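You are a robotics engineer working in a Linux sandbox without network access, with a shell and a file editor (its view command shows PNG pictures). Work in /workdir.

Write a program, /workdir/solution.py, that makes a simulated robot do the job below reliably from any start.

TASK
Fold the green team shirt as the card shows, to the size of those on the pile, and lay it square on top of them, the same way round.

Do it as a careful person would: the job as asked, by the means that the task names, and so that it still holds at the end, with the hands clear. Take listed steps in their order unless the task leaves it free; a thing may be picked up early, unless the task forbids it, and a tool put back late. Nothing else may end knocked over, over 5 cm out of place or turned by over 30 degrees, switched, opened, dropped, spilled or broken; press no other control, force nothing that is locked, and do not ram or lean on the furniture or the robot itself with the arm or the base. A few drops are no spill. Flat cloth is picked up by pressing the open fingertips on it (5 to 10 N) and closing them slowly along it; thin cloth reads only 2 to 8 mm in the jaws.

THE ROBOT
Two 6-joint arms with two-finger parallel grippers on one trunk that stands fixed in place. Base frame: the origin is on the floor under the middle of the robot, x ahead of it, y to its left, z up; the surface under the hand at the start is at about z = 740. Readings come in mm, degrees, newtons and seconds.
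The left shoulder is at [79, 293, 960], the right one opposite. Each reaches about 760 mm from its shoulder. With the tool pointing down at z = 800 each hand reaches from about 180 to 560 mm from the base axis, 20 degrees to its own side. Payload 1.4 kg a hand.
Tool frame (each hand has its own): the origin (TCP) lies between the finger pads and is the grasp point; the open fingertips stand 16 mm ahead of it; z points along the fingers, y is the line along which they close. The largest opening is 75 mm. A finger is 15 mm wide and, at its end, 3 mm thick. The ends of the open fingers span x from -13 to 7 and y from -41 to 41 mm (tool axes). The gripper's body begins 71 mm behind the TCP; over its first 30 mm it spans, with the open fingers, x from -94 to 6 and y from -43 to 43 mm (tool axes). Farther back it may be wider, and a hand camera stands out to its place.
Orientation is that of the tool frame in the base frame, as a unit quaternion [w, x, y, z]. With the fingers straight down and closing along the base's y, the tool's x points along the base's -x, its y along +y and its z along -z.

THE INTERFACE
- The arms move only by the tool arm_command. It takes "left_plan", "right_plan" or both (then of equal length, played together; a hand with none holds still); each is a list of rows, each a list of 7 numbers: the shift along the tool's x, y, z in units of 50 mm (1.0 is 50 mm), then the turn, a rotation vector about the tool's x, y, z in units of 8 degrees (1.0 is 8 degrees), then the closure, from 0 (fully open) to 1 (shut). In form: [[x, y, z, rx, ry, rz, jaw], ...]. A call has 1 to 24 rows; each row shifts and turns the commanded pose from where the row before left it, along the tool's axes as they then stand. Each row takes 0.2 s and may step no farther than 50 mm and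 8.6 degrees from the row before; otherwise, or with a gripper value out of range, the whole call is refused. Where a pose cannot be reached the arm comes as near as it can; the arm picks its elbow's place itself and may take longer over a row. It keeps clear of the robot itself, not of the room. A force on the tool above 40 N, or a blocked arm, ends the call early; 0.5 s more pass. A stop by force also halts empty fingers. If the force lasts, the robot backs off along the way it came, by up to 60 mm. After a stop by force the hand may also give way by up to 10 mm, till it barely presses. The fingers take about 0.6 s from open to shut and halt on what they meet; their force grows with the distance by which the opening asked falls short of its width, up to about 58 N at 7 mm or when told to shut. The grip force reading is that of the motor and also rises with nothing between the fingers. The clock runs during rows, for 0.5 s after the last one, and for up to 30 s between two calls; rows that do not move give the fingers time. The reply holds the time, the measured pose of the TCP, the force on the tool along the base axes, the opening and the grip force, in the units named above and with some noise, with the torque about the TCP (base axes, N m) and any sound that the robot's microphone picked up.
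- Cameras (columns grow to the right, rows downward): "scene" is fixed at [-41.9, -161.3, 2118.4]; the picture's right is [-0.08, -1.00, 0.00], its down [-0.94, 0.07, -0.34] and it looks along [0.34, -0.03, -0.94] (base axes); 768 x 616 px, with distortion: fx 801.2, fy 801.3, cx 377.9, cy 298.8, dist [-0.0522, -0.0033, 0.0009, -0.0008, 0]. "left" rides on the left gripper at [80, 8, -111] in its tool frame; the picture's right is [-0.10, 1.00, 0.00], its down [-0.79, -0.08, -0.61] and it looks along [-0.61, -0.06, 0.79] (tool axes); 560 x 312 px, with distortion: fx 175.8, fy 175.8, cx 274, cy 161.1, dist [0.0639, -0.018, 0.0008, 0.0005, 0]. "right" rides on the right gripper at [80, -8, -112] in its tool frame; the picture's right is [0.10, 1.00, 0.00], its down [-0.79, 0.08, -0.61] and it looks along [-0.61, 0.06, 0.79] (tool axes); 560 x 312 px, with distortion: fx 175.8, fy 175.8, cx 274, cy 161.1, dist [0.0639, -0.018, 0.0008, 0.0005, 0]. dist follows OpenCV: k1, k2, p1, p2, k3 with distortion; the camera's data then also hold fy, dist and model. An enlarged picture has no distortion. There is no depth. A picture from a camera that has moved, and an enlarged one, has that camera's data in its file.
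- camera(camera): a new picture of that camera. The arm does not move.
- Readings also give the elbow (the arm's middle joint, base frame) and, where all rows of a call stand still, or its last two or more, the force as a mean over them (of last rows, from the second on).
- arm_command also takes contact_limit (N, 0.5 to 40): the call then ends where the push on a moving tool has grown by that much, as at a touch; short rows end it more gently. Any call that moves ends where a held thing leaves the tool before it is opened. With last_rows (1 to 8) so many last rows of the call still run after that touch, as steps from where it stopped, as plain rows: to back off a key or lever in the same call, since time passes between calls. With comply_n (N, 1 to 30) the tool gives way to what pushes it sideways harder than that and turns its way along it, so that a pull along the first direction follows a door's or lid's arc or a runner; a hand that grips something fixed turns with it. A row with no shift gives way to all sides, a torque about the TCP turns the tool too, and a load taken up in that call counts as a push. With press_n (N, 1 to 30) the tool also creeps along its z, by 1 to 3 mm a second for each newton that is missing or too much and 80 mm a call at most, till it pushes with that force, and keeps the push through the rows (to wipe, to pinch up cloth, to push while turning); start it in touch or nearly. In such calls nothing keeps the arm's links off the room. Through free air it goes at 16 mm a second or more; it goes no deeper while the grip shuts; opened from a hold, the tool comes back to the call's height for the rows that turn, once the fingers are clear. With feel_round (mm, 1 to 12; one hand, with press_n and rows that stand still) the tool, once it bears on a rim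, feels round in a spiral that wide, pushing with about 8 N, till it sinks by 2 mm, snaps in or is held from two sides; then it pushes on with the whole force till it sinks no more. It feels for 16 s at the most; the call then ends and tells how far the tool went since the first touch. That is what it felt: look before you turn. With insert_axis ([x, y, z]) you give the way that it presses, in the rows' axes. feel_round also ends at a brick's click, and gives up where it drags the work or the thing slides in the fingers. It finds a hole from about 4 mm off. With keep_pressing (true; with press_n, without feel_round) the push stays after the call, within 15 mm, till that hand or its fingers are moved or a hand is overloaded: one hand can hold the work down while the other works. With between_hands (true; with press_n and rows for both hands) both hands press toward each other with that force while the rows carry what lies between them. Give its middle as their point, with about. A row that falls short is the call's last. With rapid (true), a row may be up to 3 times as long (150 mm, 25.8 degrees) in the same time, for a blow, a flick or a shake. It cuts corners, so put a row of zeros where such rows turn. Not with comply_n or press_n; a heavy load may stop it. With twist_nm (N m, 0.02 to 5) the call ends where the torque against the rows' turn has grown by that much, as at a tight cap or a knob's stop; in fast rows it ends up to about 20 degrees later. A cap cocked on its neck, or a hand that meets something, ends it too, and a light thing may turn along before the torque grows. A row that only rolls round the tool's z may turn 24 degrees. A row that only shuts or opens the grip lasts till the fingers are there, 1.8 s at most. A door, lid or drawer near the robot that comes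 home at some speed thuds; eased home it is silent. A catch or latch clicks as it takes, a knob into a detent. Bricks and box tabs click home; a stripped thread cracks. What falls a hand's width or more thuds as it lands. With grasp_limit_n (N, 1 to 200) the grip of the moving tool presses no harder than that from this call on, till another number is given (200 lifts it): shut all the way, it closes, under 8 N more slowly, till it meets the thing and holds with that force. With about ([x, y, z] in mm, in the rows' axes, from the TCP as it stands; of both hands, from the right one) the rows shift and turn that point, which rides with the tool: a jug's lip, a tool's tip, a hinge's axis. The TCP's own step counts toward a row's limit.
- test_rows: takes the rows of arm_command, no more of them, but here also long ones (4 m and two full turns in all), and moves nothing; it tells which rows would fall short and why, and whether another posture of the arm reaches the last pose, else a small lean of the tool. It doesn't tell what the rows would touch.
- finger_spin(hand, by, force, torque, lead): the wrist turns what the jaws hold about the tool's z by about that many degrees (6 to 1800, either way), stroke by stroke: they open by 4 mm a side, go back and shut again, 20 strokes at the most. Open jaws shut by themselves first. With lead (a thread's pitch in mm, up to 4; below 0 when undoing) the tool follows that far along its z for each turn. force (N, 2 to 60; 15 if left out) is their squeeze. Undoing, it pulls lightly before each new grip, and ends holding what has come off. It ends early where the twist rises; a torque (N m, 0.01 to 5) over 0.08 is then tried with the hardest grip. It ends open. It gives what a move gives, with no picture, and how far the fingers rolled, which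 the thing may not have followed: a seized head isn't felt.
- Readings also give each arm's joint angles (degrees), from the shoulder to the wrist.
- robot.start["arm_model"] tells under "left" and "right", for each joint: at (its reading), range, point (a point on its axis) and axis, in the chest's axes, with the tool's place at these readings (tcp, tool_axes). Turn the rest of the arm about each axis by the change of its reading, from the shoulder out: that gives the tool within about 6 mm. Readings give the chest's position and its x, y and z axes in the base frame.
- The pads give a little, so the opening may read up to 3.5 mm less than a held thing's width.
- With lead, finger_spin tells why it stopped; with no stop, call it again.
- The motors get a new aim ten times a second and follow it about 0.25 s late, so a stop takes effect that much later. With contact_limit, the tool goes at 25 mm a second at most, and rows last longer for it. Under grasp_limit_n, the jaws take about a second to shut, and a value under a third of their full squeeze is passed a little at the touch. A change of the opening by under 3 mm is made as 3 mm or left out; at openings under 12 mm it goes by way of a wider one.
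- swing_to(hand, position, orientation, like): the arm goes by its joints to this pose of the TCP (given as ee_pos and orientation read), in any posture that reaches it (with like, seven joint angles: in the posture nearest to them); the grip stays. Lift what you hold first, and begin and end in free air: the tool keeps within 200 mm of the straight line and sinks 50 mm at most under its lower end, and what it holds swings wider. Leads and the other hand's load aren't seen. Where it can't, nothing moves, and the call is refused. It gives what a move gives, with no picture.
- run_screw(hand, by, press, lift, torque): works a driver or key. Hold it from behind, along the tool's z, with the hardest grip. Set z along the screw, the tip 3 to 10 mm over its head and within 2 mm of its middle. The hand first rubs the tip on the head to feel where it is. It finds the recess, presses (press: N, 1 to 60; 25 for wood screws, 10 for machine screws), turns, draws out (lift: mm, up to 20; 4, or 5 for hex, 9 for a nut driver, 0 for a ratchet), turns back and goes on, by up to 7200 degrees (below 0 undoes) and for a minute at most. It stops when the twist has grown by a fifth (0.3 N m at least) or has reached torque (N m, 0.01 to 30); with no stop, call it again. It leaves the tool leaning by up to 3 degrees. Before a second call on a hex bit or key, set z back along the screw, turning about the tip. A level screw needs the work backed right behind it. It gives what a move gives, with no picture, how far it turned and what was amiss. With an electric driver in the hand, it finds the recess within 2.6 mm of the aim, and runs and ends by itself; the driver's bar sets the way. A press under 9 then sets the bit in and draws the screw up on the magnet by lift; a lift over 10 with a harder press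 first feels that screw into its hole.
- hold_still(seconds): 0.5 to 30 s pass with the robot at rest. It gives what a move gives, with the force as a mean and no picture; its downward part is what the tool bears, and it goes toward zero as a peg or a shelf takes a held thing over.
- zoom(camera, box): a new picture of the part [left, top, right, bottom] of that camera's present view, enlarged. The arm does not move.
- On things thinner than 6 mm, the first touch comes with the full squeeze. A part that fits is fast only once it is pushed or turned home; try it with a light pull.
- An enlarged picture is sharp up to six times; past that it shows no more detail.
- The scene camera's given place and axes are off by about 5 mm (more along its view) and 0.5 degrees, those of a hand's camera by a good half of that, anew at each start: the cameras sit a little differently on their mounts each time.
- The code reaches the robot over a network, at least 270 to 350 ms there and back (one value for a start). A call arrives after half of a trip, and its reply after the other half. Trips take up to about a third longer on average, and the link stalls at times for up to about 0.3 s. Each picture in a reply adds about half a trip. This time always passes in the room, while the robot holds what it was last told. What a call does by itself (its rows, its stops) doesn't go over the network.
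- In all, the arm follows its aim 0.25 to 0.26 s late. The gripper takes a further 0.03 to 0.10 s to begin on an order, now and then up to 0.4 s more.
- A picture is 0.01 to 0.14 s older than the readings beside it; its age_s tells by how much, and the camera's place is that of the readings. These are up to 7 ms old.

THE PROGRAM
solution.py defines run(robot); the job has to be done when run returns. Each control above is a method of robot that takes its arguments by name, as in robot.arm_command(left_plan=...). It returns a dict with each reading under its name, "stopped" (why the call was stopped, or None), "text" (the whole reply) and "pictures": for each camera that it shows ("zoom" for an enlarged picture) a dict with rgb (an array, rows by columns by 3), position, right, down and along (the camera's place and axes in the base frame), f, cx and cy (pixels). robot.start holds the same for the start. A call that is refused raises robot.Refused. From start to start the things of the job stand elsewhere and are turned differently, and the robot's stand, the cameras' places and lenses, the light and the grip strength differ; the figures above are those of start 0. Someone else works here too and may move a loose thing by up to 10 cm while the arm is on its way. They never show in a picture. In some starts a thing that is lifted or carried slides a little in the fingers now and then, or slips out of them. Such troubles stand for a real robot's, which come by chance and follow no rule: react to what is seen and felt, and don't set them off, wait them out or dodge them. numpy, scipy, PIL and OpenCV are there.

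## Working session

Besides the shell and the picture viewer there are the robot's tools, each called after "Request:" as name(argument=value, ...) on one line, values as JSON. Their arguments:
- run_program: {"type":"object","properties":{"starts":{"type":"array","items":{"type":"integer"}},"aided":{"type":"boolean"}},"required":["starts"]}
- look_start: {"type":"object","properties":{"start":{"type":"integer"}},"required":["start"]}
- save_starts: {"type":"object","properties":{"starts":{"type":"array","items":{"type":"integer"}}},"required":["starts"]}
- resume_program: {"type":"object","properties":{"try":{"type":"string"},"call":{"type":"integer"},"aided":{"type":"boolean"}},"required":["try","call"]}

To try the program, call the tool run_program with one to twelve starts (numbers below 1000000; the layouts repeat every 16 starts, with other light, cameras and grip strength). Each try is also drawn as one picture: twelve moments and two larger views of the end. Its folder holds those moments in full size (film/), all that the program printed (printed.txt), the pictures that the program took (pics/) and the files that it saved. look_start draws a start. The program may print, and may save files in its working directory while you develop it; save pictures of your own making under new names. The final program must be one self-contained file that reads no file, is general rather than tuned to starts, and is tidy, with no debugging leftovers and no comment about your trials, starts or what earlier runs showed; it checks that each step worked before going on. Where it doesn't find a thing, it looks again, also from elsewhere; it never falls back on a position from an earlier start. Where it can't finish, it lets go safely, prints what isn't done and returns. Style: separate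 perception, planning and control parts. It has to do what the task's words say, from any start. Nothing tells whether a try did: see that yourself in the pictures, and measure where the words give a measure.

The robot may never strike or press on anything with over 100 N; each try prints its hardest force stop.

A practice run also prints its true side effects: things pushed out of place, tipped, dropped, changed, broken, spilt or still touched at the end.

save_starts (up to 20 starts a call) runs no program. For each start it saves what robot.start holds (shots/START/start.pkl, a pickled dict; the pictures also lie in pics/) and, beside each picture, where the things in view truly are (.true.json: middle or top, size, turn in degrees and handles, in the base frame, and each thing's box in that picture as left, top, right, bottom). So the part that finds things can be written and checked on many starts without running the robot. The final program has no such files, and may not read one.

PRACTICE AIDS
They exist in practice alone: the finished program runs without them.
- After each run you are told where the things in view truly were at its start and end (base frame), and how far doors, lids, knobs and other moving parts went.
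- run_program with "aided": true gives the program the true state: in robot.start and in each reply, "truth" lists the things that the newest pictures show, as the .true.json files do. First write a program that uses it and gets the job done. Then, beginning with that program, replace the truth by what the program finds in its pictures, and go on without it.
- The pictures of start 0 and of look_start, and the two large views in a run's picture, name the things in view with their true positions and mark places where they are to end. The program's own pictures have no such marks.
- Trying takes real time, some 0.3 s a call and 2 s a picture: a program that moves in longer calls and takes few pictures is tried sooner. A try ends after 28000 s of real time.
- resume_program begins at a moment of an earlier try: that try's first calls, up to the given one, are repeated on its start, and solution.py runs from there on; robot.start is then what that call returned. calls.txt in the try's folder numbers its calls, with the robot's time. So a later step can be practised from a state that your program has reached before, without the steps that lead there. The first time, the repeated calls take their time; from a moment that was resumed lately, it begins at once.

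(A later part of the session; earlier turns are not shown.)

Request:
run_program(starts=[304,305,306,307,308,309,310,311,312,313,314,316], aided=true)

```text
start 304: the program ran to its end; ended at 283 s after 161 calls; force stops 3, the hardest at 40 N; side effects: none; picture: runs/023_start304/film.png
truly, at the start (base frame, mm): green team shirt middle [499.0, 65.0, 742.0], its own corners (two of the hem, then the upper outer ends) [[241.0, -119.0, 742.0], [238.0, 246.0, 743.0], [624.0, 340.0, 743.0], [628.0, -208.0, 743.0]], the middle of its top edge [723.0, 67.0, 742.0], 100% lying open; folded team shirt middle [334.0, -324.0, 792.0], turned -103.0 degrees; folded team shirt middle [335.0, -340.0, 771.0], turned -102.0 degrees; folded team shirt middle [342.0, -333.0, 750.0], turned -104.0 degrees
truly, at the end (base frame, mm): green team shirt middle [427.0, 114.0, 750.0], its own corners (two of the hem, then the upper outer ends) [[306.0, 126.0, 744.0], [328.0, 65.0, 745.0], [390.0, 146.0, 747.0], [415.0, 73.0, 756.0]], the middle of its top edge [303.0, 93.0, 742.0], 29% lying open; folded team shirt middle [335.0, -327.0, 792.0], turned -102.0 degrees; folded team shirt middle [336.0, -343.0, 771.0], turned -100.0 degrees; folded team shirt middle [342.0, -338.0, 750.0], turned -103.0 degrees
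Letting go: stopped in row 10 (right hand): the force on the tool passed its limit at 40 N (the readings are from after the stop); the commanded pose is now the measured one
Letting go: stopped in row 8 (left hand): the force on the tool passed its limit at 40 N (the readings are from after the stop); the commanded pose is now the measured one
Letting go: stopped in row 8 (right hand): the force on the tool passed its limit at 40 N (the readings are from after the stop); the commanded pose is now the measured one
Not done: I could not take hold of the folded shirt

start 305: the program ran to its end; ended at 303 s after 167 calls; force stops 3, the hardest at 47 N; side effects: none; picture: runs/023_start305/film.png
truly, at the start (base frame, mm): green team shirt middle [518.0, 131.0, 742.0], its own corners (two of the hem, then the upper outer ends) [[255.0, -47.0, 742.0], [261.0, 318.0, 743.0], [649.0, 403.0, 743.0], [640.0, -146.0, 743.0]], the middle of its top edge [742.0, 127.0, 742.0], 100% lying open; folded team shirt middle [454.0, -311.0, 792.0], turned -87.0 degrees; folded team shirt middle [461.0, -314.0, 771.0], turned -86.0 degrees; folded team shirt middle [465.0, -310.0, 750.0], turned -88.0 degrees
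truly, at the end (base frame, mm): green team shirt middle [404.0, 108.0, 751.0], its own corners (two of the hem, then the upper outer ends) [[280.0, 114.0, 744.0], [301.0, 47.0, 746.0], [375.0, 143.0, 745.0], [391.0, 72.0, 758.0]], the middle of its top edge [282.0, 92.0, 742.0], 28% lying open; folded team shirt middle [450.0, -297.0, 792.0], turned -84.0 degrees; folded team shirt middle [456.0, -297.0, 771.0], turned -83.0 degrees; folded team shirt middle [462.0, -292.0, 750.0], turned -86.0 degrees
Letting go: stopped in row 8 (left hand): the force on the tool passed its limit at 40 N (the readings are from after the stop); the commanded pose is now the measured one
Letting go: stopped in row 11 (left hand): the force on the tool passed its limit at 47 N (the readings are from after the stop); the commanded pose is now the measured one
Letting go: stopped in row 5 (left hand): the force on the tool passed its limit at 40 N (the readings are from after the stop); the commanded pose is now the measured one
Not done: I could not take hold of the folded shirt

start 306: the program ran to its end; ended at 310 s after 167 calls; force stops 0; side effects: none; picture: runs/023_start306/film.png
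truly, at the start (base frame, mm): green team shirt middle [453.0, -38.0, 742.0], its own corners (two of the hem, then the upper outer ends) [[177.0, -195.0, 742.0], [212.0, 169.0, 743.0], [606.0, 223.0, 743.0], [553.0, -323.0, 743.0]], the middle of its top edge [676.0, -59.0, 742.0], 100% lying open; folded team shirt middle [411.0, -517.0, 792.0], turned -69.0 degrees; folded team shirt middle [417.0, -522.0, 771.0], turned -68.0 degrees; folded team shirt middle [420.0, -512.0, 750.0], turned -70.0 degrees
truly, at the end (base frame, mm): green team shirt middle [401.0, -508.0, 814.0], its own corners (two of the hem, then the upper outer ends) [[517.0, -433.0, 815.0], [527.0, -508.0, 820.0], [393.0, -461.0, 816.0], [426.0, -555.0, 815.0]], the middle of its top edge [500.0, -478.0, 808.0], 28% lying open
Not done: the shirt lies 31 mm and 7 degrees off the pile

start 307: the program ran to its end; ended at 287 s after 164 calls; force stops 3, the hardest at 55 N; side effects: none; picture: runs/023_start307/film.png
truly, at the start (base frame, mm): green team shirt middle [498.0, 71.0, 742.0], its own corners (two of the hem, then the upper outer ends) [[249.0, -126.0, 742.0], [228.0, 238.0, 743.0], [609.0, 352.0, 743.0], [641.0, -196.0, 743.0]], the middle of its top edge [722.0, 84.0, 742.0], 100% lying open; folded team shirt middle [461.0, -420.0, 792.0], turned -102.0 degrees; folded team shirt middle [462.0, -435.0, 771.0], turned -101.0 degrees; folded team shirt middle [469.0, -429.0, 750.0], turned -104.0 degrees
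truly, at the end (base frame, mm): green team shirt middle [423.0, 130.0, 751.0], its own corners (two of the hem, then the upper outer ends) [[312.0, 145.0, 743.0], [310.0, 88.0, 747.0], [420.0, 149.0, 750.0], [396.0, 107.0, 754.0]], the middle of its top edge [296.0, 130.0, 742.0], 30% lying open; folded team shirt middle [463.0, -407.0, 792.0], turned -101.0 degrees; folded team shirt middle [465.0, -423.0, 771.0], turned -100.0 degrees; folded team shirt middle [471.0, -417.0, 750.0], turned -103.0 degrees
Letting go: stopped in row 10 (left hand): the force on the tool passed its limit at 55 N (the readings are from after the stop); the commanded pose is now the measured one
Letting go: stopped in row 5 (left hand): the force on the tool passed its limit at 40 N (the readings are from after the stop); the commanded pose is now the measured one
Letting go: stopped in row 5 (left hand): the force on the tool passed its limit at 40 N (the readings are from after the stop); the commanded pose is now the measured one
Not done: I could not take hold of the folded shirt

start 308: the program ran to its end; ended at 332 s after 179 calls; force stops 3, the hardest at 40 N; side effects: none; picture: runs/023_start308/film.png
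truly, at the start (base frame, mm): green team shirt middle [478.0, 63.0, 742.0], its own corners (two of the hem, then the upper outer ends) [[261.0, -169.0, 742.0], [186.0, 188.0, 743.0], [545.0, 358.0, 743.0], [659.0, -180.0, 743.0]], the middle of its top edge [697.0, 109.0, 742.0], 100% lying open; folded team shirt middle [355.0, -439.0, 792.0], turned -119.0 degrees; folded team shirt middle [354.0, -442.0, 771.0], turned -118.0 degrees; folded team shirt middle [362.0, -440.0, 750.0], turned -121.0 degrees
truly, at the end (base frame, mm): green team shirt middle [436.0, 107.0, 751.0], its own corners (two of the hem, then the upper outer ends) [[330.0, 144.0, 746.0], [321.0, 83.0, 744.0], [394.0, 108.0, 751.0], [411.0, 88.0, 757.0]], the middle of its top edge [309.0, 112.0, 742.0], 29% lying open; folded team shirt middle [356.0, -423.0, 792.0], turned -117.0 degrees; folded team shirt middle [356.0, -426.0, 771.0], turned -116.0 degrees; folded team shirt middle [363.0, -422.0, 750.0], turned -118.0 degrees
Letting go: stopped in row 5 (left hand): the force on the tool passed its limit at 40 N (the readings are from after the stop); the commanded pose is now the measured one
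Letting go: stopped in row 8 (left hand): the force on the tool passed its limit at 40 N (the readings are from after the stop); the commanded pose is now the measured one
Letting go: stopped in row 8 (left hand): the force on the tool passed its limit at 40 N (the readings are from after the stop); the commanded pose is now the measured one
Not done: I could not take hold of the folded shirt

start 309: the program ran to its end; ended at 296 s after 169 calls; force stops 2, the hardest at 40 N; side effects: none; picture: runs/023_start309/film.png
truly, at the start (base frame, mm): green team shirt middle [455.0, 145.0, 742.0], its own corners (two of the hem, then the upper outer ends) [[210.0, -57.0, 742.0], [182.0, 307.0, 743.0], [560.0, 428.0, 743.0], [603.0, -119.0, 743.0]], the middle of its top edge [678.0, 162.0, 742.0], 100% lying open; folded team shirt middle [323.0, -308.0, 792.0], turned -100.0 degrees; folded team shirt middle [324.0, -322.0, 771.0], turned -99.0 degrees; folded team shirt middle [331.0, -318.0, 750.0], turned -102.0 degrees
truly, at the end (base frame, mm): green team shirt middle [427.0, 114.0, 752.0], its own corners (two of the hem, then the upper outer ends) [[298.0, 117.0, 745.0], [325.0, 45.0, 746.0], [406.0, 143.0, 751.0], [412.0, 67.0, 750.0]], the middle of its top edge [306.0, 98.0, 742.0], 28% lying open; folded team shirt middle [321.0, -306.0, 792.0], turned -99.0 degrees; folded team shirt middle [322.0, -319.0, 771.0], turned -97.0 degrees; folded team shirt middle [329.0, -316.0, 750.0], turned -100.0 degrees
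Letting go: stopped in row 7 (right hand): the force on the tool passed its limit at 40 N (the readings are from after the stop); the commanded pose is now the measured one
Letting go: stopped in row 8 (left hand): the force on the tool passed its limit at 40 N (the readings are from after the stop); the commanded pose is now the measured one
Letting go: a pose was out of reach
Not done: I could not take hold of the folded shirt

start 310: the program ran to its end; ended at 323 s after 176 calls; force stops 3, the hardest at 40 N; side effects: none; picture: runs/023_start310/film.png
truly, at the start (base frame, mm): green team shirt middle [483.0, 32.0, 742.0], its own corners (two of the hem, then the upper outer ends) [[206.0, -124.0, 742.0], [243.0, 239.0, 743.0], [637.0, 293.0, 743.0], [582.0, -254.0, 742.0]], the middle of its top edge [706.0, 10.0, 742.0], 100% lying open; folded team shirt middle [406.0, -473.0, 792.0], turned -91.0 degrees; folded team shirt middle [409.0, -480.0, 771.0], turned -90.0 degrees; folded team shirt middle [414.0, -476.0, 750.0], turned -93.0 degrees
truly, at the end (base frame, mm): green team shirt middle [429.0, 77.0, 751.0], its own corners (two of the hem, then the upper outer ends) [[326.0, 140.0, 745.0], [306.0, 87.0, 744.0], [405.0, 81.0, 755.0], [400.0, 46.0, 757.0]], the middle of its top edge [313.0, 109.0, 742.0], 28% lying open
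Letting go: stopped in row 9 (left hand): the force on the tool passed its limit at 40 N (the readings are from after the stop); the commanded pose is now the measured one
Letting go: stopped in row 9 (left hand): the force on the tool passed its limit at 40 N (the readings are from after the stop); the commanded pose is now the measured one
Letting go: stopped in row 8 (left hand): the force on the tool passed its limit at 40 N (the readings are from after the stop); the commanded pose is now the measured one
Not done: I could not take hold of the folded shirt

start 311: the program ran to its end; ended at 299 s after 171 calls; force stops 3, the hardest at 47 N; side effects: none; picture: runs/023_start311/film.png
truly, at the start (base frame, mm): green team shirt middle [459.0, 166.0, 742.0], its own corners (two of the hem, then the upper outer ends) [[170.0, 34.0, 742.0], [237.0, 392.0, 743.0], [634.0, 412.0, 743.0], [533.0, -128.0, 743.0]], the middle of its top edge [679.0, 124.0, 742.0], 100% lying open; folded team shirt middle [320.0, -271.0, 792.0], turned -101.0 degrees; folded team shirt middle [321.0, -286.0, 771.0], turned -100.0 degrees; folded team shirt middle [327.0, -280.0, 750.0], turned -103.0 degrees
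truly, at the end (base frame, mm): green team shirt middle [438.0, 108.0, 751.0], its own corners (two of the hem, then the upper outer ends) [[340.0, 166.0, 744.0], [320.0, 113.0, 745.0], [427.0, 148.0, 752.0], [418.0, 87.0, 760.0]], the middle of its top edge [316.0, 150.0, 742.0], 29% lying open; folded team shirt middle [319.0, -271.0, 792.0], turned -100.0 degrees; folded team shirt middle [319.0, -286.0, 771.0], turned -99.0 degrees; folded team shirt middle [326.0, -282.0, 750.0], turned -102.0 degrees
Letting go: stopped in row 5 (left hand): the force on the tool passed its limit at 40 N (the readings are from after the stop); the commanded pose is now the measured one
Letting go: stopped in row 10 (right hand): the force on the tool passed its limit at 40 N (the readings are from after the stop); the commanded pose is now the measured one
Letting go: stopped in row 10 (left hand): the force on the tool passed its limit at 47 N (the readings are from after the stop); the commanded pose is now the measured one
Not done: I could not take hold of the folded shirt

start 312: the program ran to its end; ended at 291 s after 163 calls; force stops 2, the hardest at 44 N; side effects: none; picture: runs/023_start312/film.png
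truly, at the start (base frame, mm): green team shirt middle [540.0, 71.0, 742.0], its own corners (two of the hem, then the upper outer ends) [[291.0, -126.0, 742.0], [271.0, 238.0, 743.0], [651.0, 352.0, 743.0], [682.0, -196.0, 743.0]], the middle of its top edge [764.0, 83.0, 742.0], 100% lying open; folded team shirt middle [434.0, -356.0, 792.0], turned -112.0 degrees; folded team shirt middle [433.0, -365.0, 771.0], turned -111.0 degrees; folded team shirt middle [441.0, -359.0, 750.0], turned -113.0 degrees
truly, at the end (base frame, mm): green team shirt middle [447.0, 119.0, 750.0], its own corners (two of the hem, then the upper outer ends) [[343.0, 169.0, 753.0], [362.0, 42.0, 745.0], [428.0, 128.0, 752.0], [427.0, 87.0, 751.0]], the middle of its top edge [328.0, 99.0, 742.0], 29% lying open; folded team shirt middle [432.0, -344.0, 792.0], turned -108.0 degrees; folded team shirt middle [432.0, -354.0, 771.0], turned -107.0 degrees; folded team shirt middle [440.0, -349.0, 750.0], turned -110.0 degrees
Letting go: stopped in row 12 (left hand): the force on the tool passed its limit at 44 N (the readings are from after the stop); the commanded pose is now the measured one
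Letting go: stopped in row 10 (left hand): the force on the tool passed its limit at 44 N (the readings are from after the stop); the commanded pose is now the measured one
Not done: I could not take hold of the folded shirt

start 313: the program ran to its end; ended at 321 s after 174 calls; force stops 2, the hardest at 48 N; side effects: none; picture: runs/023_start313/film.png
truly, at the start (base frame, mm): green team shirt middle [540.0, 155.0, 742.0], its own corners (two of the hem, then the upper outer ends) [[249.0, 27.0, 742.0], [321.0, 385.0, 743.0], [718.0, 400.0, 743.0], [611.0, -139.0, 743.0]], the middle of its top edge [759.0, 112.0, 742.0], 100% lying open; folded team shirt middle [418.0, -345.0, 792.0], turned -89.0 degrees; folded team shirt middle [424.0, -350.0, 771.0], turned -88.0 degrees; folded team shirt middle [426.0, -346.0, 750.0], turned -91.0 degrees
truly, at the end (base frame, mm): green team shirt middle [454.0, 118.0, 751.0], its own corners (two of the hem, then the upper outer ends) [[346.0, 146.0, 744.0], [327.0, 105.0, 744.0], [433.0, 141.0, 756.0], [437.0, 92.0, 754.0]], the middle of its top edge [335.0, 128.0, 742.0], 28% lying open; folded team shirt middle [415.0, -335.0, 792.0], turned -87.0 degrees; folded team shirt middle [422.0, -338.0, 771.0], turned -86.0 degrees; folded team shirt middle [426.0, -334.0, 750.0], turned -89.0 degrees
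Letting go: the left hand holds no cloth
Letting go: the left hand holds no cloth
Letting go: stopped in row 8 (left hand): the force on the tool passed its limit at 40 N (the readings are from after the stop); the commanded pose is now the measured one
Letting go: stopped in row 10 (left hand): the force on the tool passed its limit at 48 N (the readings are from after the stop); the commanded pose is now the measured one
Not done: I could not take hold of the folded shirt

start 314: the program ran to its end; ended at 307 s after 173 calls; force stops 3, the hardest at 45 N; side effects: none; picture: runs/023_start314/film.png
truly, at the start (base frame, mm): green team shirt middle [519.0, 63.0, 742.0], its own corners (two of the hem, then the upper outer ends) [[314.0, -179.0, 742.0], [221.0, 173.0, 743.0], [571.0, 361.0, 743.0], [712.0, -170.0, 743.0]], the middle of its top edge [735.0, 121.0, 742.0], 100% lying open; folded team shirt middle [361.0, -353.0, 792.0], turned -88.0 degrees; folded team shirt middle [368.0, -358.0, 771.0], turned -87.0 degrees; folded team shirt middle [370.0, -354.0, 750.0], turned -90.0 degrees
truly, at the end (base frame, mm): green team shirt middle [427.0, 89.0, 750.0], its own corners (two of the hem, then the upper outer ends) [[305.0, 118.0, 745.0], [309.0, 62.0, 745.0], [400.0, 125.0, 745.0], [412.0, 71.0, 756.0]], the middle of its top edge [308.0, 82.0, 742.0], 29% lying open; folded team shirt middle [361.0, -356.0, 792.0], turned -87.0 degrees; folded team shirt middle [367.0, -360.0, 771.0], turned -86.0 degrees; folded team shirt middle [372.0, -356.0, 750.0], turned -88.0 degrees
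Letting go: stopped in row 10 (right hand): the force on the tool passed its limit at 40 N (the readings are from after the stop); the commanded pose is now the measured one
Letting go: stopped in row 10 (left hand): the force on the tool passed its limit at 45 N (the readings are from after the stop); the commanded pose is now the measured one
Letting go: stopped in row 8 (left hand): the force on the tool passed its limit at 40 N (the readings are from after the stop); the commanded pose is now the measured one
Not done: I could not take hold of the folded shirt

start 316: the program ran to its end; ended at 302 s after 167 calls; force stops 2, the hardest at 40 N; side effects: none; picture: runs/023_start316/film.png
truly, at the start (base frame, mm): green team shirt middle [532.0, 19.0, 742.0], its own corners (two of the hem, then the upper outer ends) [[275.0, -167.0, 742.0], [270.0, 197.0, 743.0], [655.0, 296.0, 743.0], [663.0, -253.0, 743.0]], the middle of its top edge [756.0, 23.0, 742.0], 100% lying open; folded team shirt middle [331.0, -337.0, 792.0], turned -92.0 degrees; folded team shirt middle [333.0, -344.0, 771.0], turned -91.0 degrees; folded team shirt middle [338.0, -340.0, 750.0], turned -93.0 degrees
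truly, at the end (base frame, mm): green team shirt middle [441.0, 117.0, 751.0], its own corners (two of the hem, then the upper outer ends) [[331.0, 190.0, 747.0], [360.0, 47.0, 748.0], [427.0, 122.0, 754.0], [418.0, 76.0, 755.0]], the middle of its top edge [318.0, 114.0, 742.0], 28% lying open; folded team shirt middle [332.0, -339.0, 792.0], turned -91.0 degrees; folded team shirt middle [335.0, -346.0, 771.0], turned -90.0 degrees; folded team shirt middle [339.0, -343.0, 750.0], turned -92.0 degrees
Letting go: stopped in row 8 (left hand): the force on the tool passed its limit at 40 N (the readings are from after the stop); the commanded pose is now the measured one
Letting go: stopped in row 8 (left hand): the force on the tool passed its limit at 40 N (the readings are from after the stop); the commanded pose is now the measured one
Not done: I could not take hold of the folded shirt
```

```bash
cd /workdir; for k in 304 311; do grep -B4 -A3 'STOP stopped' runs/023_start$k/log.txt | cut -c1-190 | head -16; done; grep -B6 -A12 'pinched' runs/023_start306/log.txt | cut -c1-220;  grep -A8 'pinched' runs/023_start312/log.txt | cut -c1-220; grep 'snap' runs/023_start306/log.txt | cut -c1-220
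```

```text
    true own [[104,-30,5],[92,36,6],[18,-34,7],[5,41,16],[113,2,2]] top 46 corners [[103,-102,5],[99,107,6],[-123,110,9],[-116,-103,4],[113,2,2]] top 46
   test every row is in reach
  c117 t=200.1 rt=1477 left n=10 room=21 at=[295. 178. 799.] [-81.  19.  18.] err=[-0.3  0.7  2.8] F=[-0.8, 0.5, 2.2] op=65.5
  c117 t=200.1 rt=1477 right n=10 room=18 at=[322.  17. 801.] [ 99.  19. -18.] err=[ 0.9 -1.3  4.4] F=[1.4, 1.1, 2.7] op=63.8
   STOP stopped in row 10 (right hand): the force on the tool passed its limit at 40 N (the readings are from after the stop); the commanded pose is now the measured one []
  c118 t=202.9 rt=1512 left n=14 room=18 at=[280. 179. 759.] [-81.  19.  11.] err=[0. 0. 0.] F=[-0.1, -0.1, 8.4] op=21.6
  c118 t=202.9 rt=1512 right n=14 room=49 at=[309.  13. 761.] [100.  18. -13.] err=[0. 0. 0.] F=[-2.1, -0.2, -2.9] op=21.6
  c119 t=205.2 rt=1545 left n=6 room=20 at=[280. 179. 769.] [-81.  20.  12.] err=[-0.5 -0.2 -2.1] F=[0.4, -0.6, -1.6] op=40.0
--
   test left hand would fall short: row 1 (row 1: the arm would meet the other arm; short by 48.0 mm and 13.0 degrees; another posture of the arm reaches the last pose)
   test every row is in reach
  c129 t=219.2 rt=1652 left n=11 room=14 at=[297. 177. 801.] [-80.  22.  25.] err=[ 3.8 -1.   2.4] F=[-1.5, -1.4, 3.7] op=64.1
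  c129 t=219.2 rt=1652 right n=11 room=18 at=[322.  16. 800.] [100.  22. -24.] err=[0.3 0.8 1.4] F=[1.8, 0.8, 0.7] op=65.0
   STOP stopped in row 8 (left hand): the force on the tool passed its limit at 40 N (the readings are from after the stop); the commanded pose is now the measured one []
  c130 t=221.6 rt=1668 left n=14 room=11 at=[291. 181. 767.] [-80.  22.  24.] err=[0. 0. 0.] F=[-0.9, -0.5, 3.6] op=52.6
  c130 t=221.6 rt=1668 right n=14 room=39 at=[319.  17. 769.] [100.  22. -23.] err=[0. 0. 0.] F=[1.1, 2.0, -1.5] op=42.3
    true own [[93,-25,4],[97,32,5],[5,-34,12],[-4,27,20],[112,-2,2]] top 44 corners [[99,103,5],[-119,110,16],[-118,-101,13],[95,-103,10],[112,-2,2]] top 44
   test every row is in reach
  c123 t=212.8 rt=1480 left n=12 room=19 at=[341. 223. 797.] [-108.   19.   18.] err=[-0.7 -1.2  1.4] F=[-0.1, 0.4, 2.2] op=57.0
  c123 t=212.8 rt=1480 right n=12 room=16 at=[291.  74. 797.] [ 72.  19. -18.] err=[-1.3  2.8  1.5] F=[0.8, 0.8, 1.0] op=58.1
   STOP stopped in row 5 (left hand): the force on the tool passed its limit at 40 N (the readings are from after the stop); the commanded pose is now the measured one []
  c124 t=214.6 rt=1497 left n=14 room=19 at=[340. 223. 767.] [-108.   19.   18.] err=[0. 0. 0.] F=[-1.1, -0.5, 1.1] op=57.0
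  c124 t=214.6 rt=1497 right n=14 room=32 at=[292.  74. 770.] [ 72.  20. -18.] err=[0. 0. 0.] F=[-0.6, 0.7, 0.9] op=58.1
  c125 t=217.0 rt=1536 left n=6 room=20 at=[339. 224. 777.] [-108.   19.   18.] err=[-0.7  0.3 -1.9] F=[1.6, -1.0, -0.9] op=40.3
--
    true own [[93,-25,4],[97,32,5],[5,-35,12],[-5,26,20],[112,-2,2]] top 44 corners [[99,103,5],[-119,110,16],[-117,-101,13],[95,-103,12],[112,-2,2]] top 44
   test every row is in reach
  c137 t=233.6 rt=1697 left n=12 room=19 at=[344. 224. 802.] [-108.   19.   24.] err=[ 2.5 -0.6  4.2] F=[-4.5, 1.6, 2.4] op=57.0
  c137 t=233.6 rt=1697 right n=12 room=16 at=[291.  73. 798.] [ 72.  19. -24.] err=[-0.3  0.8  0.3] F=[1.4, 3.5, 1.2] op=57.0
   STOP stopped in row 10 (right hand): the force on the tool passed its limit at 40 N (the readings are from after the stop); the commanded pose is now the measured one []
  c138 t=236.3 rt=1729 left n=14 room=19 at=[327. 228. 761.] [-107.   20.   19.] err=[0. 0. 0.] F=[1.4, 2.9, 6.6] op=19.8
  c138 t=236.3 rt=1729 right n=14 room=21 at=[285.  75. 764.] [ 73.  19. -21.] err=[0. 0. 0.] F=[-0.3, 2.1, -0.7] op=19.0
   test every row is in reach
  c127 t=222.3 rt=1575 left n=11 room=22 at=[353. 222. 796.] [-106.   18.   12.] err=[ 2.3 -0.3  1.3] F=[-1.1, -0.6, 0.1] op=72.0
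  c127 t=222.3 rt=1575 right n=11 room=17 at=[308.  78. 797.] [ 73.  19. -12.] err=[0.  1.2 2.2] F=[-0.7, -0.6, 0.6] op=72.0
  c128 t=225.9 rt=1674 left n=14 room=22 at=[378. 214. 761.] [-106.   20.   11.] err=[15.6 -5.3 16.6] F=[-0.1, 0.1, 11.1] op=7.8
  c128 t=225.9 rt=1674 right n=14 room=40 at=[335.  72. 762.] [ 74.  20. -11.] err=[ 9.3 22.4 26.4] F=[-2.7, -0.6, 8.9] op=8.1
take_edge c125-128 cpu 0.1 -> {'left': <<run_path>.Grip object at 0x7f9aed6800d0>, 'right': <<run_path>.Grip o
  pinched c130
  c131 t=229.2 rt=1778 left n=7 room=22 at=[444. 198. 837.] [-106.   20.   12.] err=[-3.  -2.9 -0.2] F=[-7.6, 1.4, -0.4] op=7.5
  c131 t=229.2 rt=1778 right n=7 room=34 at=[404.  49. 833.] [ 74.  20. -12.] err=[ 1.5  5.9 -3.7] F=[-3.7, -2.5, -0.4] op=7.8
  peeled c133 [[106,46,86],[111,-45,88],[144,56,24],[145,-42,20],[112,7,76]] top 121
   cover 0.01
   cover 0.01
  c135 t=241.7 rt=1974 left n=48 room=8 at=[480. -98. 891.] [-82.  19.  20.] err=[ 1.4 -1.2 -2.5] F=[9.9, -10.9, 1.3] op=30.3
  c135 t=241.7 rt=1974 right n=48 room=7 at=[ 504. -260.  889.] [ 98.  20. -16.] err=[ 1.5 -0.4 -4.2] F=[-0.5, 0.7, -1.5] op=30.6
  c136 t=243.5 rt=1977 left n=4 room=11 at=[362. -99. 969.] [-82.  18.   8.] err=[ 2.5 -4.3 -1.4] F=[8.7, -11.3, 3.3] op=74.4
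  c136 t=243.5 rt=1977 right n=4 room=10 at=[ 389. -298.  966.] [98. 18.  0.] err=[-1.1  1.1 -3.8] F=[3.4, -1.0, 1.2] op=75.0
find_laid c135-139 cpu 0.1 -> x 370, y -199, turned 1.3 z 829
    print at [-31.1  -1.3] -6.7 true [[-95,113,24],[-125,-89,13],[105,-98,18],[128,90,13],[91,-4,9]] top 39 [[124,30,14],[101,-49,21],[-3,50,15],[-6,-49,17],[91,-4,9]] top 39 {2: (407, -192, 792, 8), 1: (414, -197, 771, 
  c140 t=249.8 rt=1986 left n=16 room=17 at=[299. 478. 978.] [20. 10.  0.] err=[-1.4 -1.5 -1.8] F=[-4.9, -2.7, -4.0] op=74.4
  pinched c121
  c122 t=212.1 rt=1749 left n=7 room=30 at=[391. 204. 834.] [-78.  19.  11.] err=[-3.3  1.2 -3.4] F=[-5.0, 0.1, 0.0] op=1.4
  c122 t=212.1 rt=1749 right n=7 room=33 at=[431.  21. 839.] [101.  19. -12.] err=[ 0.  -1.2  1.6] F=[-3.4, -1.3, -1.0] op=3.4
  peeled c124 [[67,80,31],[65,-65,66],[129,13,11],[118,-28,12],[24,4,2]] top 105
   cover 0.85
  c125 t=217.5 rt=1838 left n=16 room=31 at=[318. 187. 828.] [-79.  19.  -0.] err=[ 0.6 -0.8 -3.4] F=[-3.3, -0.9, -1.6] op=29.9
  c125 t=217.5 rt=1838 right n=16 room=21 at=[350.   6. 828.] [101.  19.   0.] err=[-2.8 -0.8 -3.5] F=[-5.7, -3.3, -1.0] op=30.3
  c126 t=219.9 rt=1842 left n=7 room=19 at=[380. 247. 945.] [-55.   0.  -0.] err=[ 0.2 -1.9 -0.8] F=[-4.1, 1.0, -1.8] op=75.1
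  c126 t=219.9 rt=1842 right n=7 room=9 at=[380. -19. 948.] [55.  6. -8.] err=[-0.  -1.3  1.5] F=[-7.8, -8.8, -3.2] op=75.1
  snap hem free c98 own [[129,-26,5],[132,56,19],[26,-38,12],[20,55,16],[131,5,2]] top 50 corners [[-100,-98,9],[124,-92,2],[117,108,8],[-89,105,13],[131,5,2]] top 50
  snap seen c141 own [[131,31,13],[108,-48,20],[3,51,14],[1,-48,16],[98,-3,8]] top 38 corners [[-89,114,23],[-118,-88,12],[112,-97,17],[134,91,12],[98,-3,8]] top 38
  snap patted c154 own [[131,31,12],[112,-46,18],[3,51,14],[1,-48,16],[98,-4,5]] top 38 corners [[-89,114,23],[-118,-88,12],[113,-98,12],[135,94,10],[98,-4,5]] top 38
  snap end c167 own [[122,27,12],[104,-46,17],[-4,46,13],[-7,-53,12],[90,-9,5]] top 36 corners [[-96,108,28],[-125,-93,11],[105,-103,11],[126,93,7],[90,-9,5]] top 36
```

```bash
cd /workdir && wc -l src/*.py old/src021/*.py && ls dev && ls runs | tail -15
```

```text
   204 src/a_geometry.py
   373 src/b_perception.py
   429 src/c_planning.py
   184 src/d_control.py
   312 src/e_job.py
   204 old/src021/a_geometry.py
   373 old/src021/b_perception.py
   407 old/src021/c_planning.py
   186 old/src021/d_control.py
   309 old/src021/e_job.py
  2981 total
build.sh
cal.py
cal2.py
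crop.py
e1.py
e2.py
e3.py
e4.py
e5.py
e6.py
ed.py
fin.py
fitcol.py
fitcol2.py
hooks.py
laid.py
lay_feas.py
lib0.py
lib1.py
log.txt
mock.py
mont.py
pf.py
pp.py
probe_parse.py
replay.py
sheet.py
sim.py
snap.py
steps.py
t_cal.py
t_feas.py
t_feas2.py
t_logo.py
t_logo0.py
t_logo1.py
t_pk.py
tab.py
trace.py
tune.py
tv.py
util.py
x1.py
x2.py
x3.py
zs.py
zz.py
022_start298
022_start300
022_start302
023_start304
023_start305
023_start306
023_start307
023_start308
023_start309
023_start310
023_start311
023_start312
023_start313
023_start314
023_start316
```

```bash
cd /workdir && cat src/e_job.py
```

```text
# ----------------------------------------------------------------- the job

SURVEY = [                  # x, y, z, yaw, lean, roll of the left hand; mirrored
    (310, 240, 990, -15, -12, 0), (400, 150, 890, 25, 5, -15), (470, 150, 880, -80, 18, 12),
    (330, 170, 900, -85, -10, 0), (300, 230, 970, -45, 25, -14), (390, 260, 985, 10, 12, 18),
    (320, 140, 875, -10, -15, 10), (300, 300, 1000, 25, -20, 0),
]
PILE_PRINT = np.array([-34.0, 1.0])           # the disc from a piled shirt's middle
DOUBT = 8.0                                   # the most that a fit may leave
TOLERANCE = 25.0
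STRIP = (180.0, 210.0, 200.0)                 # the likely widths with the sides in
TRIES = 3
LAID_PRINT = np.array([17.0, 0.0])            # how the print of a loose fold lies from a piled one's

# What goes in on each side: station is the u from which it is looked at, and
# patch a place (u, v) that it covers as long as it lies out.
Part = namedtuple("Part", "name station patch outline size leeway planner")
PARTS = [Part("corners", 100, (12, 145), flank_outline, (), (), plan_corner),
         Part("sleeves", 260, (300, 170), sleeve_outline, SWING, (20, 20, 8), plan_sleeve)]


class Job:
    def __init__(self, robot):
        self.body = Body(robot)
        self.arms = self.body.arms
        self.pile = None                      # the frame of its top, without the green shirt
        self.laid = None                      # the frame of that shirt, once it lies there
        self.faults = []

    # Looking

    def look(self, *names):
        """New views, with the pile left out of what counts as the shirt."""
        return self.without_pile(self.body.look(*names))

    def without_pile(self, views):
        corners = CORNERS * (FOLDED[:2] / 2 + 22)
        for view in views:
            view.hide([self.pile.at(u, v, z) for u, v in corners for z in (5, TABLE - self.pile.origin[2])])
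        return views

    def look_from(self, spots, scene=True, gap=OPEN):
        """Send hands to a point each, at about the given angles, and look."""
        goals = {}
        for hand, (point, wish) in spots.items():
            angles, = steer(self.arms[hand], point, wish, [(10, 3), (6, 6), (8, 4)])
            goals[hand] = placed(point, orient(angles), gap)
        self.body.go(goals)
        return self.body.look(*goals, *["scene"] * scene)

    def find_pile(self, views):
        """Take the pile's place from the print on its top shirt, if that shows."""
        near, radius = (self.pile.origin, 170) if self.pile else ((400, 0), 900)
        top = self.pile.origin[2] if self.pile else TABLE + 3 * FOLDED[2]
        mark = locate_print(views, top, near, radius)
        if mark:
            top = TABLE + FOLDED[2] * max(round((mark.origin[2] - TABLE) / FOLDED[2]), 1)
            mark = locate_print(views, top, near, radius, doubt=0.5)
        if mark:
            self.pile = mark.moved(*-PILE_PRINT)
        return mark is not None

    def survey(self):
        """Find the spread shirt and the pile, and the errors of arms and cameras."""
        for attempt in range(TRIES):
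            views = []
            for x, y, z, yaw, lean, roll in SURVEY:
                views += self.look_from({hand: (np.array([x + 15 * attempt, y * s, z - 16]), (yaw * s, lean, roll * s))
                                         for hand, s in SIDE.items()}, scene=False)
            self.body.go(PARK)
            views += self.body.look("scene", *SIDE)
            self.pile = None
            if not self.find_pile(views):
                continue
            rough, _ = search(cloth_map(self.without_pile(views), RIM), spread_outline(),
                              np.arange(-180, 180, 6), (300, 0), 450)
            shirt = fit_outline(views, rough, spread_outline, calibrate=True,
                                gates=(35, 28, 22, 17, 13, 10, 7, 5, 4, 4)).frame
            self.find_pile(views)
            if sorted(bare_area(view, shirt, spread_outline()) for view in views[:-3])[-2] < 25:
                return shirt
        raise GiveUp("I did not find the spread shirt and the pile")

    def refind(self, views, frame, shape, size=(), leeway=(), height=RIM, turn=15, radius=120):
        """Fit an outline anew near where it was last known to lie."""
        rough, _ = search(cloth_map(views, height), shape(size),
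                          frame.yaw + np.arange(-turn, turn + 1, 3), frame.origin, radius)
        return fit_outline(views, rough, shape, size, leeway, height, gates=(25, 20, 14, 9, 6, 5, 4))

    def look_over(self, shirt, u):
        """Views from above both sides of the shirt, so far from its hem."""
        return self.without_pile(self.look_from(
            {hand: (shirt.at(u, 150 * s, 220), (shirt.yaw - 20 * s, -5, 0)) for hand, s in SIDE.items()}))

    def find_spread(self, shirt):
        for attempt in range(TRIES):
            fit = self.refind(self.look_over(shirt, 110 + 60 * attempt), shirt, spread_outline)
            if fit.doubt < DOUBT:
                return fit.frame
        return self.survey()

    def find_strip(self, shirt):
        """The shirt with its sides in, seen from above and from beside the hem."""
        for attempt in range(TRIES):
            views = self.look_from({hand: (shirt.at(130 + 30 * attempt, 140 * s, 215), (shirt.yaw - 25 * s, -5, 0))
                                    for hand, s in SIDE.items()})
            views += self.look_from({hand: (shirt.at(70, 135 * s, 140), (shirt.yaw - 90 * s, 22, 0))
                                     for hand, s in SIDE.items()}, scene=False)
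            strip = self.refind(self.without_pile(views), shirt, strip_outline, STRIP, (30, 30, 30), TABLE + 9)
            if strip.doubt < DOUBT:
                return strip
            shirt = strip.frame
        raise GiveUp("I lost sight of the shirt with its sides in")

    def find_packet(self, guess, size, turn):
        """The folded shirt on the table, turned by no more than that from a guess."""
        for attempt in range(TRIES):
            x, y, _ = guess.origin
            spots = {hand: (np.array([x - 40, y + 135 * s, TABLE + 190 + 25 * attempt]), (-55 * s, 0, 0))
                     for hand, s in SIDE.items()}
            packet = self.refind(self.without_pile(self.look_from(spots)), guess, packet_outline,
                                 size, (15, 15), TABLE + 13, turn)
            if packet.doubt < DOUBT:
                return packet
            guess = packet.frame
        raise GiveUp("I lost sight of the folded shirt")

    def look_at_print(self, pile, higher):
        """Views of the top of the pile from close by, with both hands if they reach."""
        spots = {hand: (pile.at(-25, 105 * s, 150 + higher), (pile.yaw - 90 * s, 18, 0))
                 for hand, s in SIDE.items()}
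        if norm(spots["left"][0] - BASE["left"]) < 620:
            return self.look_from(spots)
        views = []
        self.body.go({"left": PARK["left"]})
        for u, v, z, yaw in ((-40, 70, 170, -35), (-20, -30, 150, 25)):
            point = pile.at(u, v, z + higher)
            point[0] = max(point[0], 300)
            wish = (bearing(point - BASE["right"]) + yaw, -20, 0)
            views += self.look_from({"right": (point, wish)}, scene=not views)
        return views

    def check_pile(self):
        if not any(self.find_pile(self.look_at_print(self.pile, 25 * attempt)) for attempt in range(TRIES)):
            raise GiveUp("I lost sight of the pile")

    def find_laid(self, pile):
        """The frame of the shirt that lies on the pile, from its print."""
        for attempt in range(TRIES):
            mark = locate_print(self.look_at_print(pile, 25 * attempt), pile.origin[2] + 25, pile.origin, 180, 6)
            if mark:
                return mark.moved(*-PILE_PRINT - LAID_PRINT)
        raise GiveUp("no chest print shows on top of the pile")

    # Steps

    def bring_within_reach(self, shirt):
        for _ in range(TRIES):
            shift = choose_shift(self.arms, shirt)
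            if norm(shift) < 10:
                break
            with self.body.attempt():
                self.body.stroke(plan_slide(self.arms, shirt, shift))
            shirt = self.find_spread(shirt.moved(*shift))
        return shirt

    def fold_in(self, shirt, part):
        """Turn a part of the shirt in on both sides, looking again after each."""
        tried = dict.fromkeys((1, -1), 0)
        for attempt in range(2 * len(KNACKS)):
            views = self.look_over(shirt, part.station + 10 * (attempt % 4))
            out = [s for s in (1, -1) if covered(views, shirt, np.multiply(part.patch, [1, s]), (35, 25 * s)) > 0.3]
            if not out:
                return shirt
            side = out[0]
            fit = fit_outline(views, shirt, lambda size: part.outline(side, size), part.size, part.leeway,
                              gates=(25, 20, 14, 9, 6, 4, 4))
            if fit.doubt < DOUBT:
                shirt, knack = fit.frame, KNACKS[tried[side] % len(KNACKS)]
                with self.body.attempt():
                    self.body.flip(best_plan(part.planner, self.arms, shirt, side, fit.size, knack))
                tried[side] += 1
        raise GiveUp("the %s did not go in" % part.name)

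    def take_hem(self, shirt):
        """Pinch the hem of the strip, first sliding it away if it lies too near."""
        for attempt in range(1 + TRIES):
            strip = self.find_strip(shirt)
            shirt, width = strip.frame, strip.size[0]
            with self.body.attempt():
                if attempt < 2 and edge_room(self.arms, shirt, HEM_BITE, width) < -2:
                    shirt = shirt.moved(35)
                    self.body.stroke(plan_slide(self.arms, strip.frame, np.array([35.0, 0.0])))
                else:
                    return strip, self.body.take_edge(shirt, HEM_BITE, width, 5 + attempt)
        raise GiveUp("I could not take hold of the hem")

    def fold_hem(self, shirt):
        strip, grips = self.take_hem(shirt)
        lift, drawn = plan_hem_lift(grips, strip.frame)
        self.body.play(lift)
        seen = fit_outline(self.look("scene", *SIDE), drawn, lambda _: collar_outline(strip.size),
                           height=TABLE + 5, gates=(35, 25, 18, 12, 8, 6))
        drawn = seen.frame if seen.doubt < 2 * DOUBT else drawn
        self.body.play(plan_hem_fold(grips, strip.frame, drawn))
        packet = self.find_packet(drawn.moved(COLLAR_TIP - FOLDED[0] / 2), FOLDED[:2], 9)
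        if abs(packet.size - FOLDED[:2]).max() > TOLERANCE:
            self.faults.append("the folded shirt measures %.0f by %.0f mm" % tuple(packet.size))
        return packet

    def turn_packet(self, packet, place):
        """Turn the packet round on the table, out of the way of the pile's place."""
        goal = choose_turning_place(place)
        for _ in range(TRIES):
            left, right = (plan_spin(arm, packet.frame, goal) for arm in self.arms.values())
            self.body.stroke(left if left.room > min(right.room, ROOM - 3) - 1 else right)
            packet = self.find_packet(goal, packet.size, 36)
            if (abs(wrap(packet.frame.yaw - goal.yaw)) < 25 and clearance(packet.frame, place) > 30
                    and edge_room(self.arms, collar_edge(packet), COLLAR_BITE) > 0):
                return packet
        raise GiveUp("the packet did not turn round")

    def fetch_pile(self, place):
        """Slide the pile to where both hands reach it."""
        for _ in range(TRIES):
            if lay_room(self.arms, self.pile) >= 3:
                return
            with self.body.attempt():
                self.body.stroke(plan_drag(self.arms["right"], self.pile, place, 0, 16), amends=2)
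                self.pile = place
            self.check_pile()
        if lay_room(self.arms, self.pile) < 0:
            raise GiveUp("the pile did not come within reach")

    def take_collar(self, packet):
        """Pinch hem and shoulders together, and see that no layer stays on the table."""
        for attempt in range(TRIES):
            packet = self.find_packet(packet.frame, packet.size, 15)
            edge, width = collar_edge(packet), max(packet.size[1], NARROW_COLLAR)
            bite = COLLAR_BITE._replace(tilt=COLLAR_BITE.tilt + 6 * attempt)
            with self.body.attempt():
                grips = self.body.take_edge(edge, bite, width, 6 + 2 * attempt)
                self.body.play(plan_peel(grips, edge))
                views = self.look(*SIDE)
                if all(covered(views, edge, (10, 25 * s), (35, 55 * s)) < 0.3 for s in (1, -1)):
                    return edge, grips
                self.body.play(plan_put_back(grips, edge))
        raise GiveUp("I could not take hold of the folded shirt")

    def lay_on_pile(self, packet):
        edge, grips = self.take_collar(packet)
        self.body.play(plan_lay(grips, edge, self.pile))
        self.laid = self.find_laid(self.pile)
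        offset, skew = abs(self.pile.uv(self.laid.origin)).max(), abs(wrap(self.laid.yaw - self.pile.yaw))
        if offset > TOLERANCE or skew > 10:
            self.faults.append("the shirt lies %.0f mm and %.0f degrees off the pile" % (offset, skew))

    def return_pile(self, home):
        """Slide the pile back, going by the print of whichever shirt is on top."""
        for attempt in range(1 + TRIES):
            distance, turn = norm(home.uv(self.pile.origin)), abs(wrap(home.yaw - self.pile.yaw))
            if distance < 15 + 5 * attempt and turn < 15:
                return
            if attempt == TRIES:
                raise GiveUp("the pile stands %.0f mm from its place" % distance)
            with self.body.attempt():
                self.body.stroke(plan_drag(self.arms["right"], self.pile, home, 8 * bool(self.laid), 18), amends=2)
            if self.laid:
                offset, skew = self.laid.uv(self.pile.origin), wrap(self.pile.yaw - self.laid.yaw)
                self.laid = self.find_laid(home)
                self.pile = Frame(self.laid.at(*offset), self.laid.yaw + skew, home.origin[2])
            else:
                self.pile = home
                self.check_pile()

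    @contextmanager
    def stage(self):
        """Note what keeps the steps within from their end, and let go."""
        try:
            yield
        except (GiveUp, Stopped, self.body.robot.Refused) as trouble:
            self.faults.append(str(trouble))
            self.body.let_go()

    def do(self):
        home = None
        with self.stage():
            shirt = self.bring_within_reach(self.survey())
            for part in PARTS:
                shirt = self.fold_in(shirt, part)
            packet = self.fold_hem(shirt)
            place = choose_pile_place(self.arms, self.pile)
            packet = self.turn_packet(packet, place)
            self.check_pile()
            home = self.pile
            self.fetch_pile(place)
            self.lay_on_pile(packet)
        with self.stage():
            if home:
                self.return_pile(home)
            self.body.go(REST)


def run(robot):
    job = Job(robot)
    job.do()
    for fault in job.faults:
        print("Not done:", fault)
    if not job.faults:
        print("The shirt lies folded on the pile.")
```

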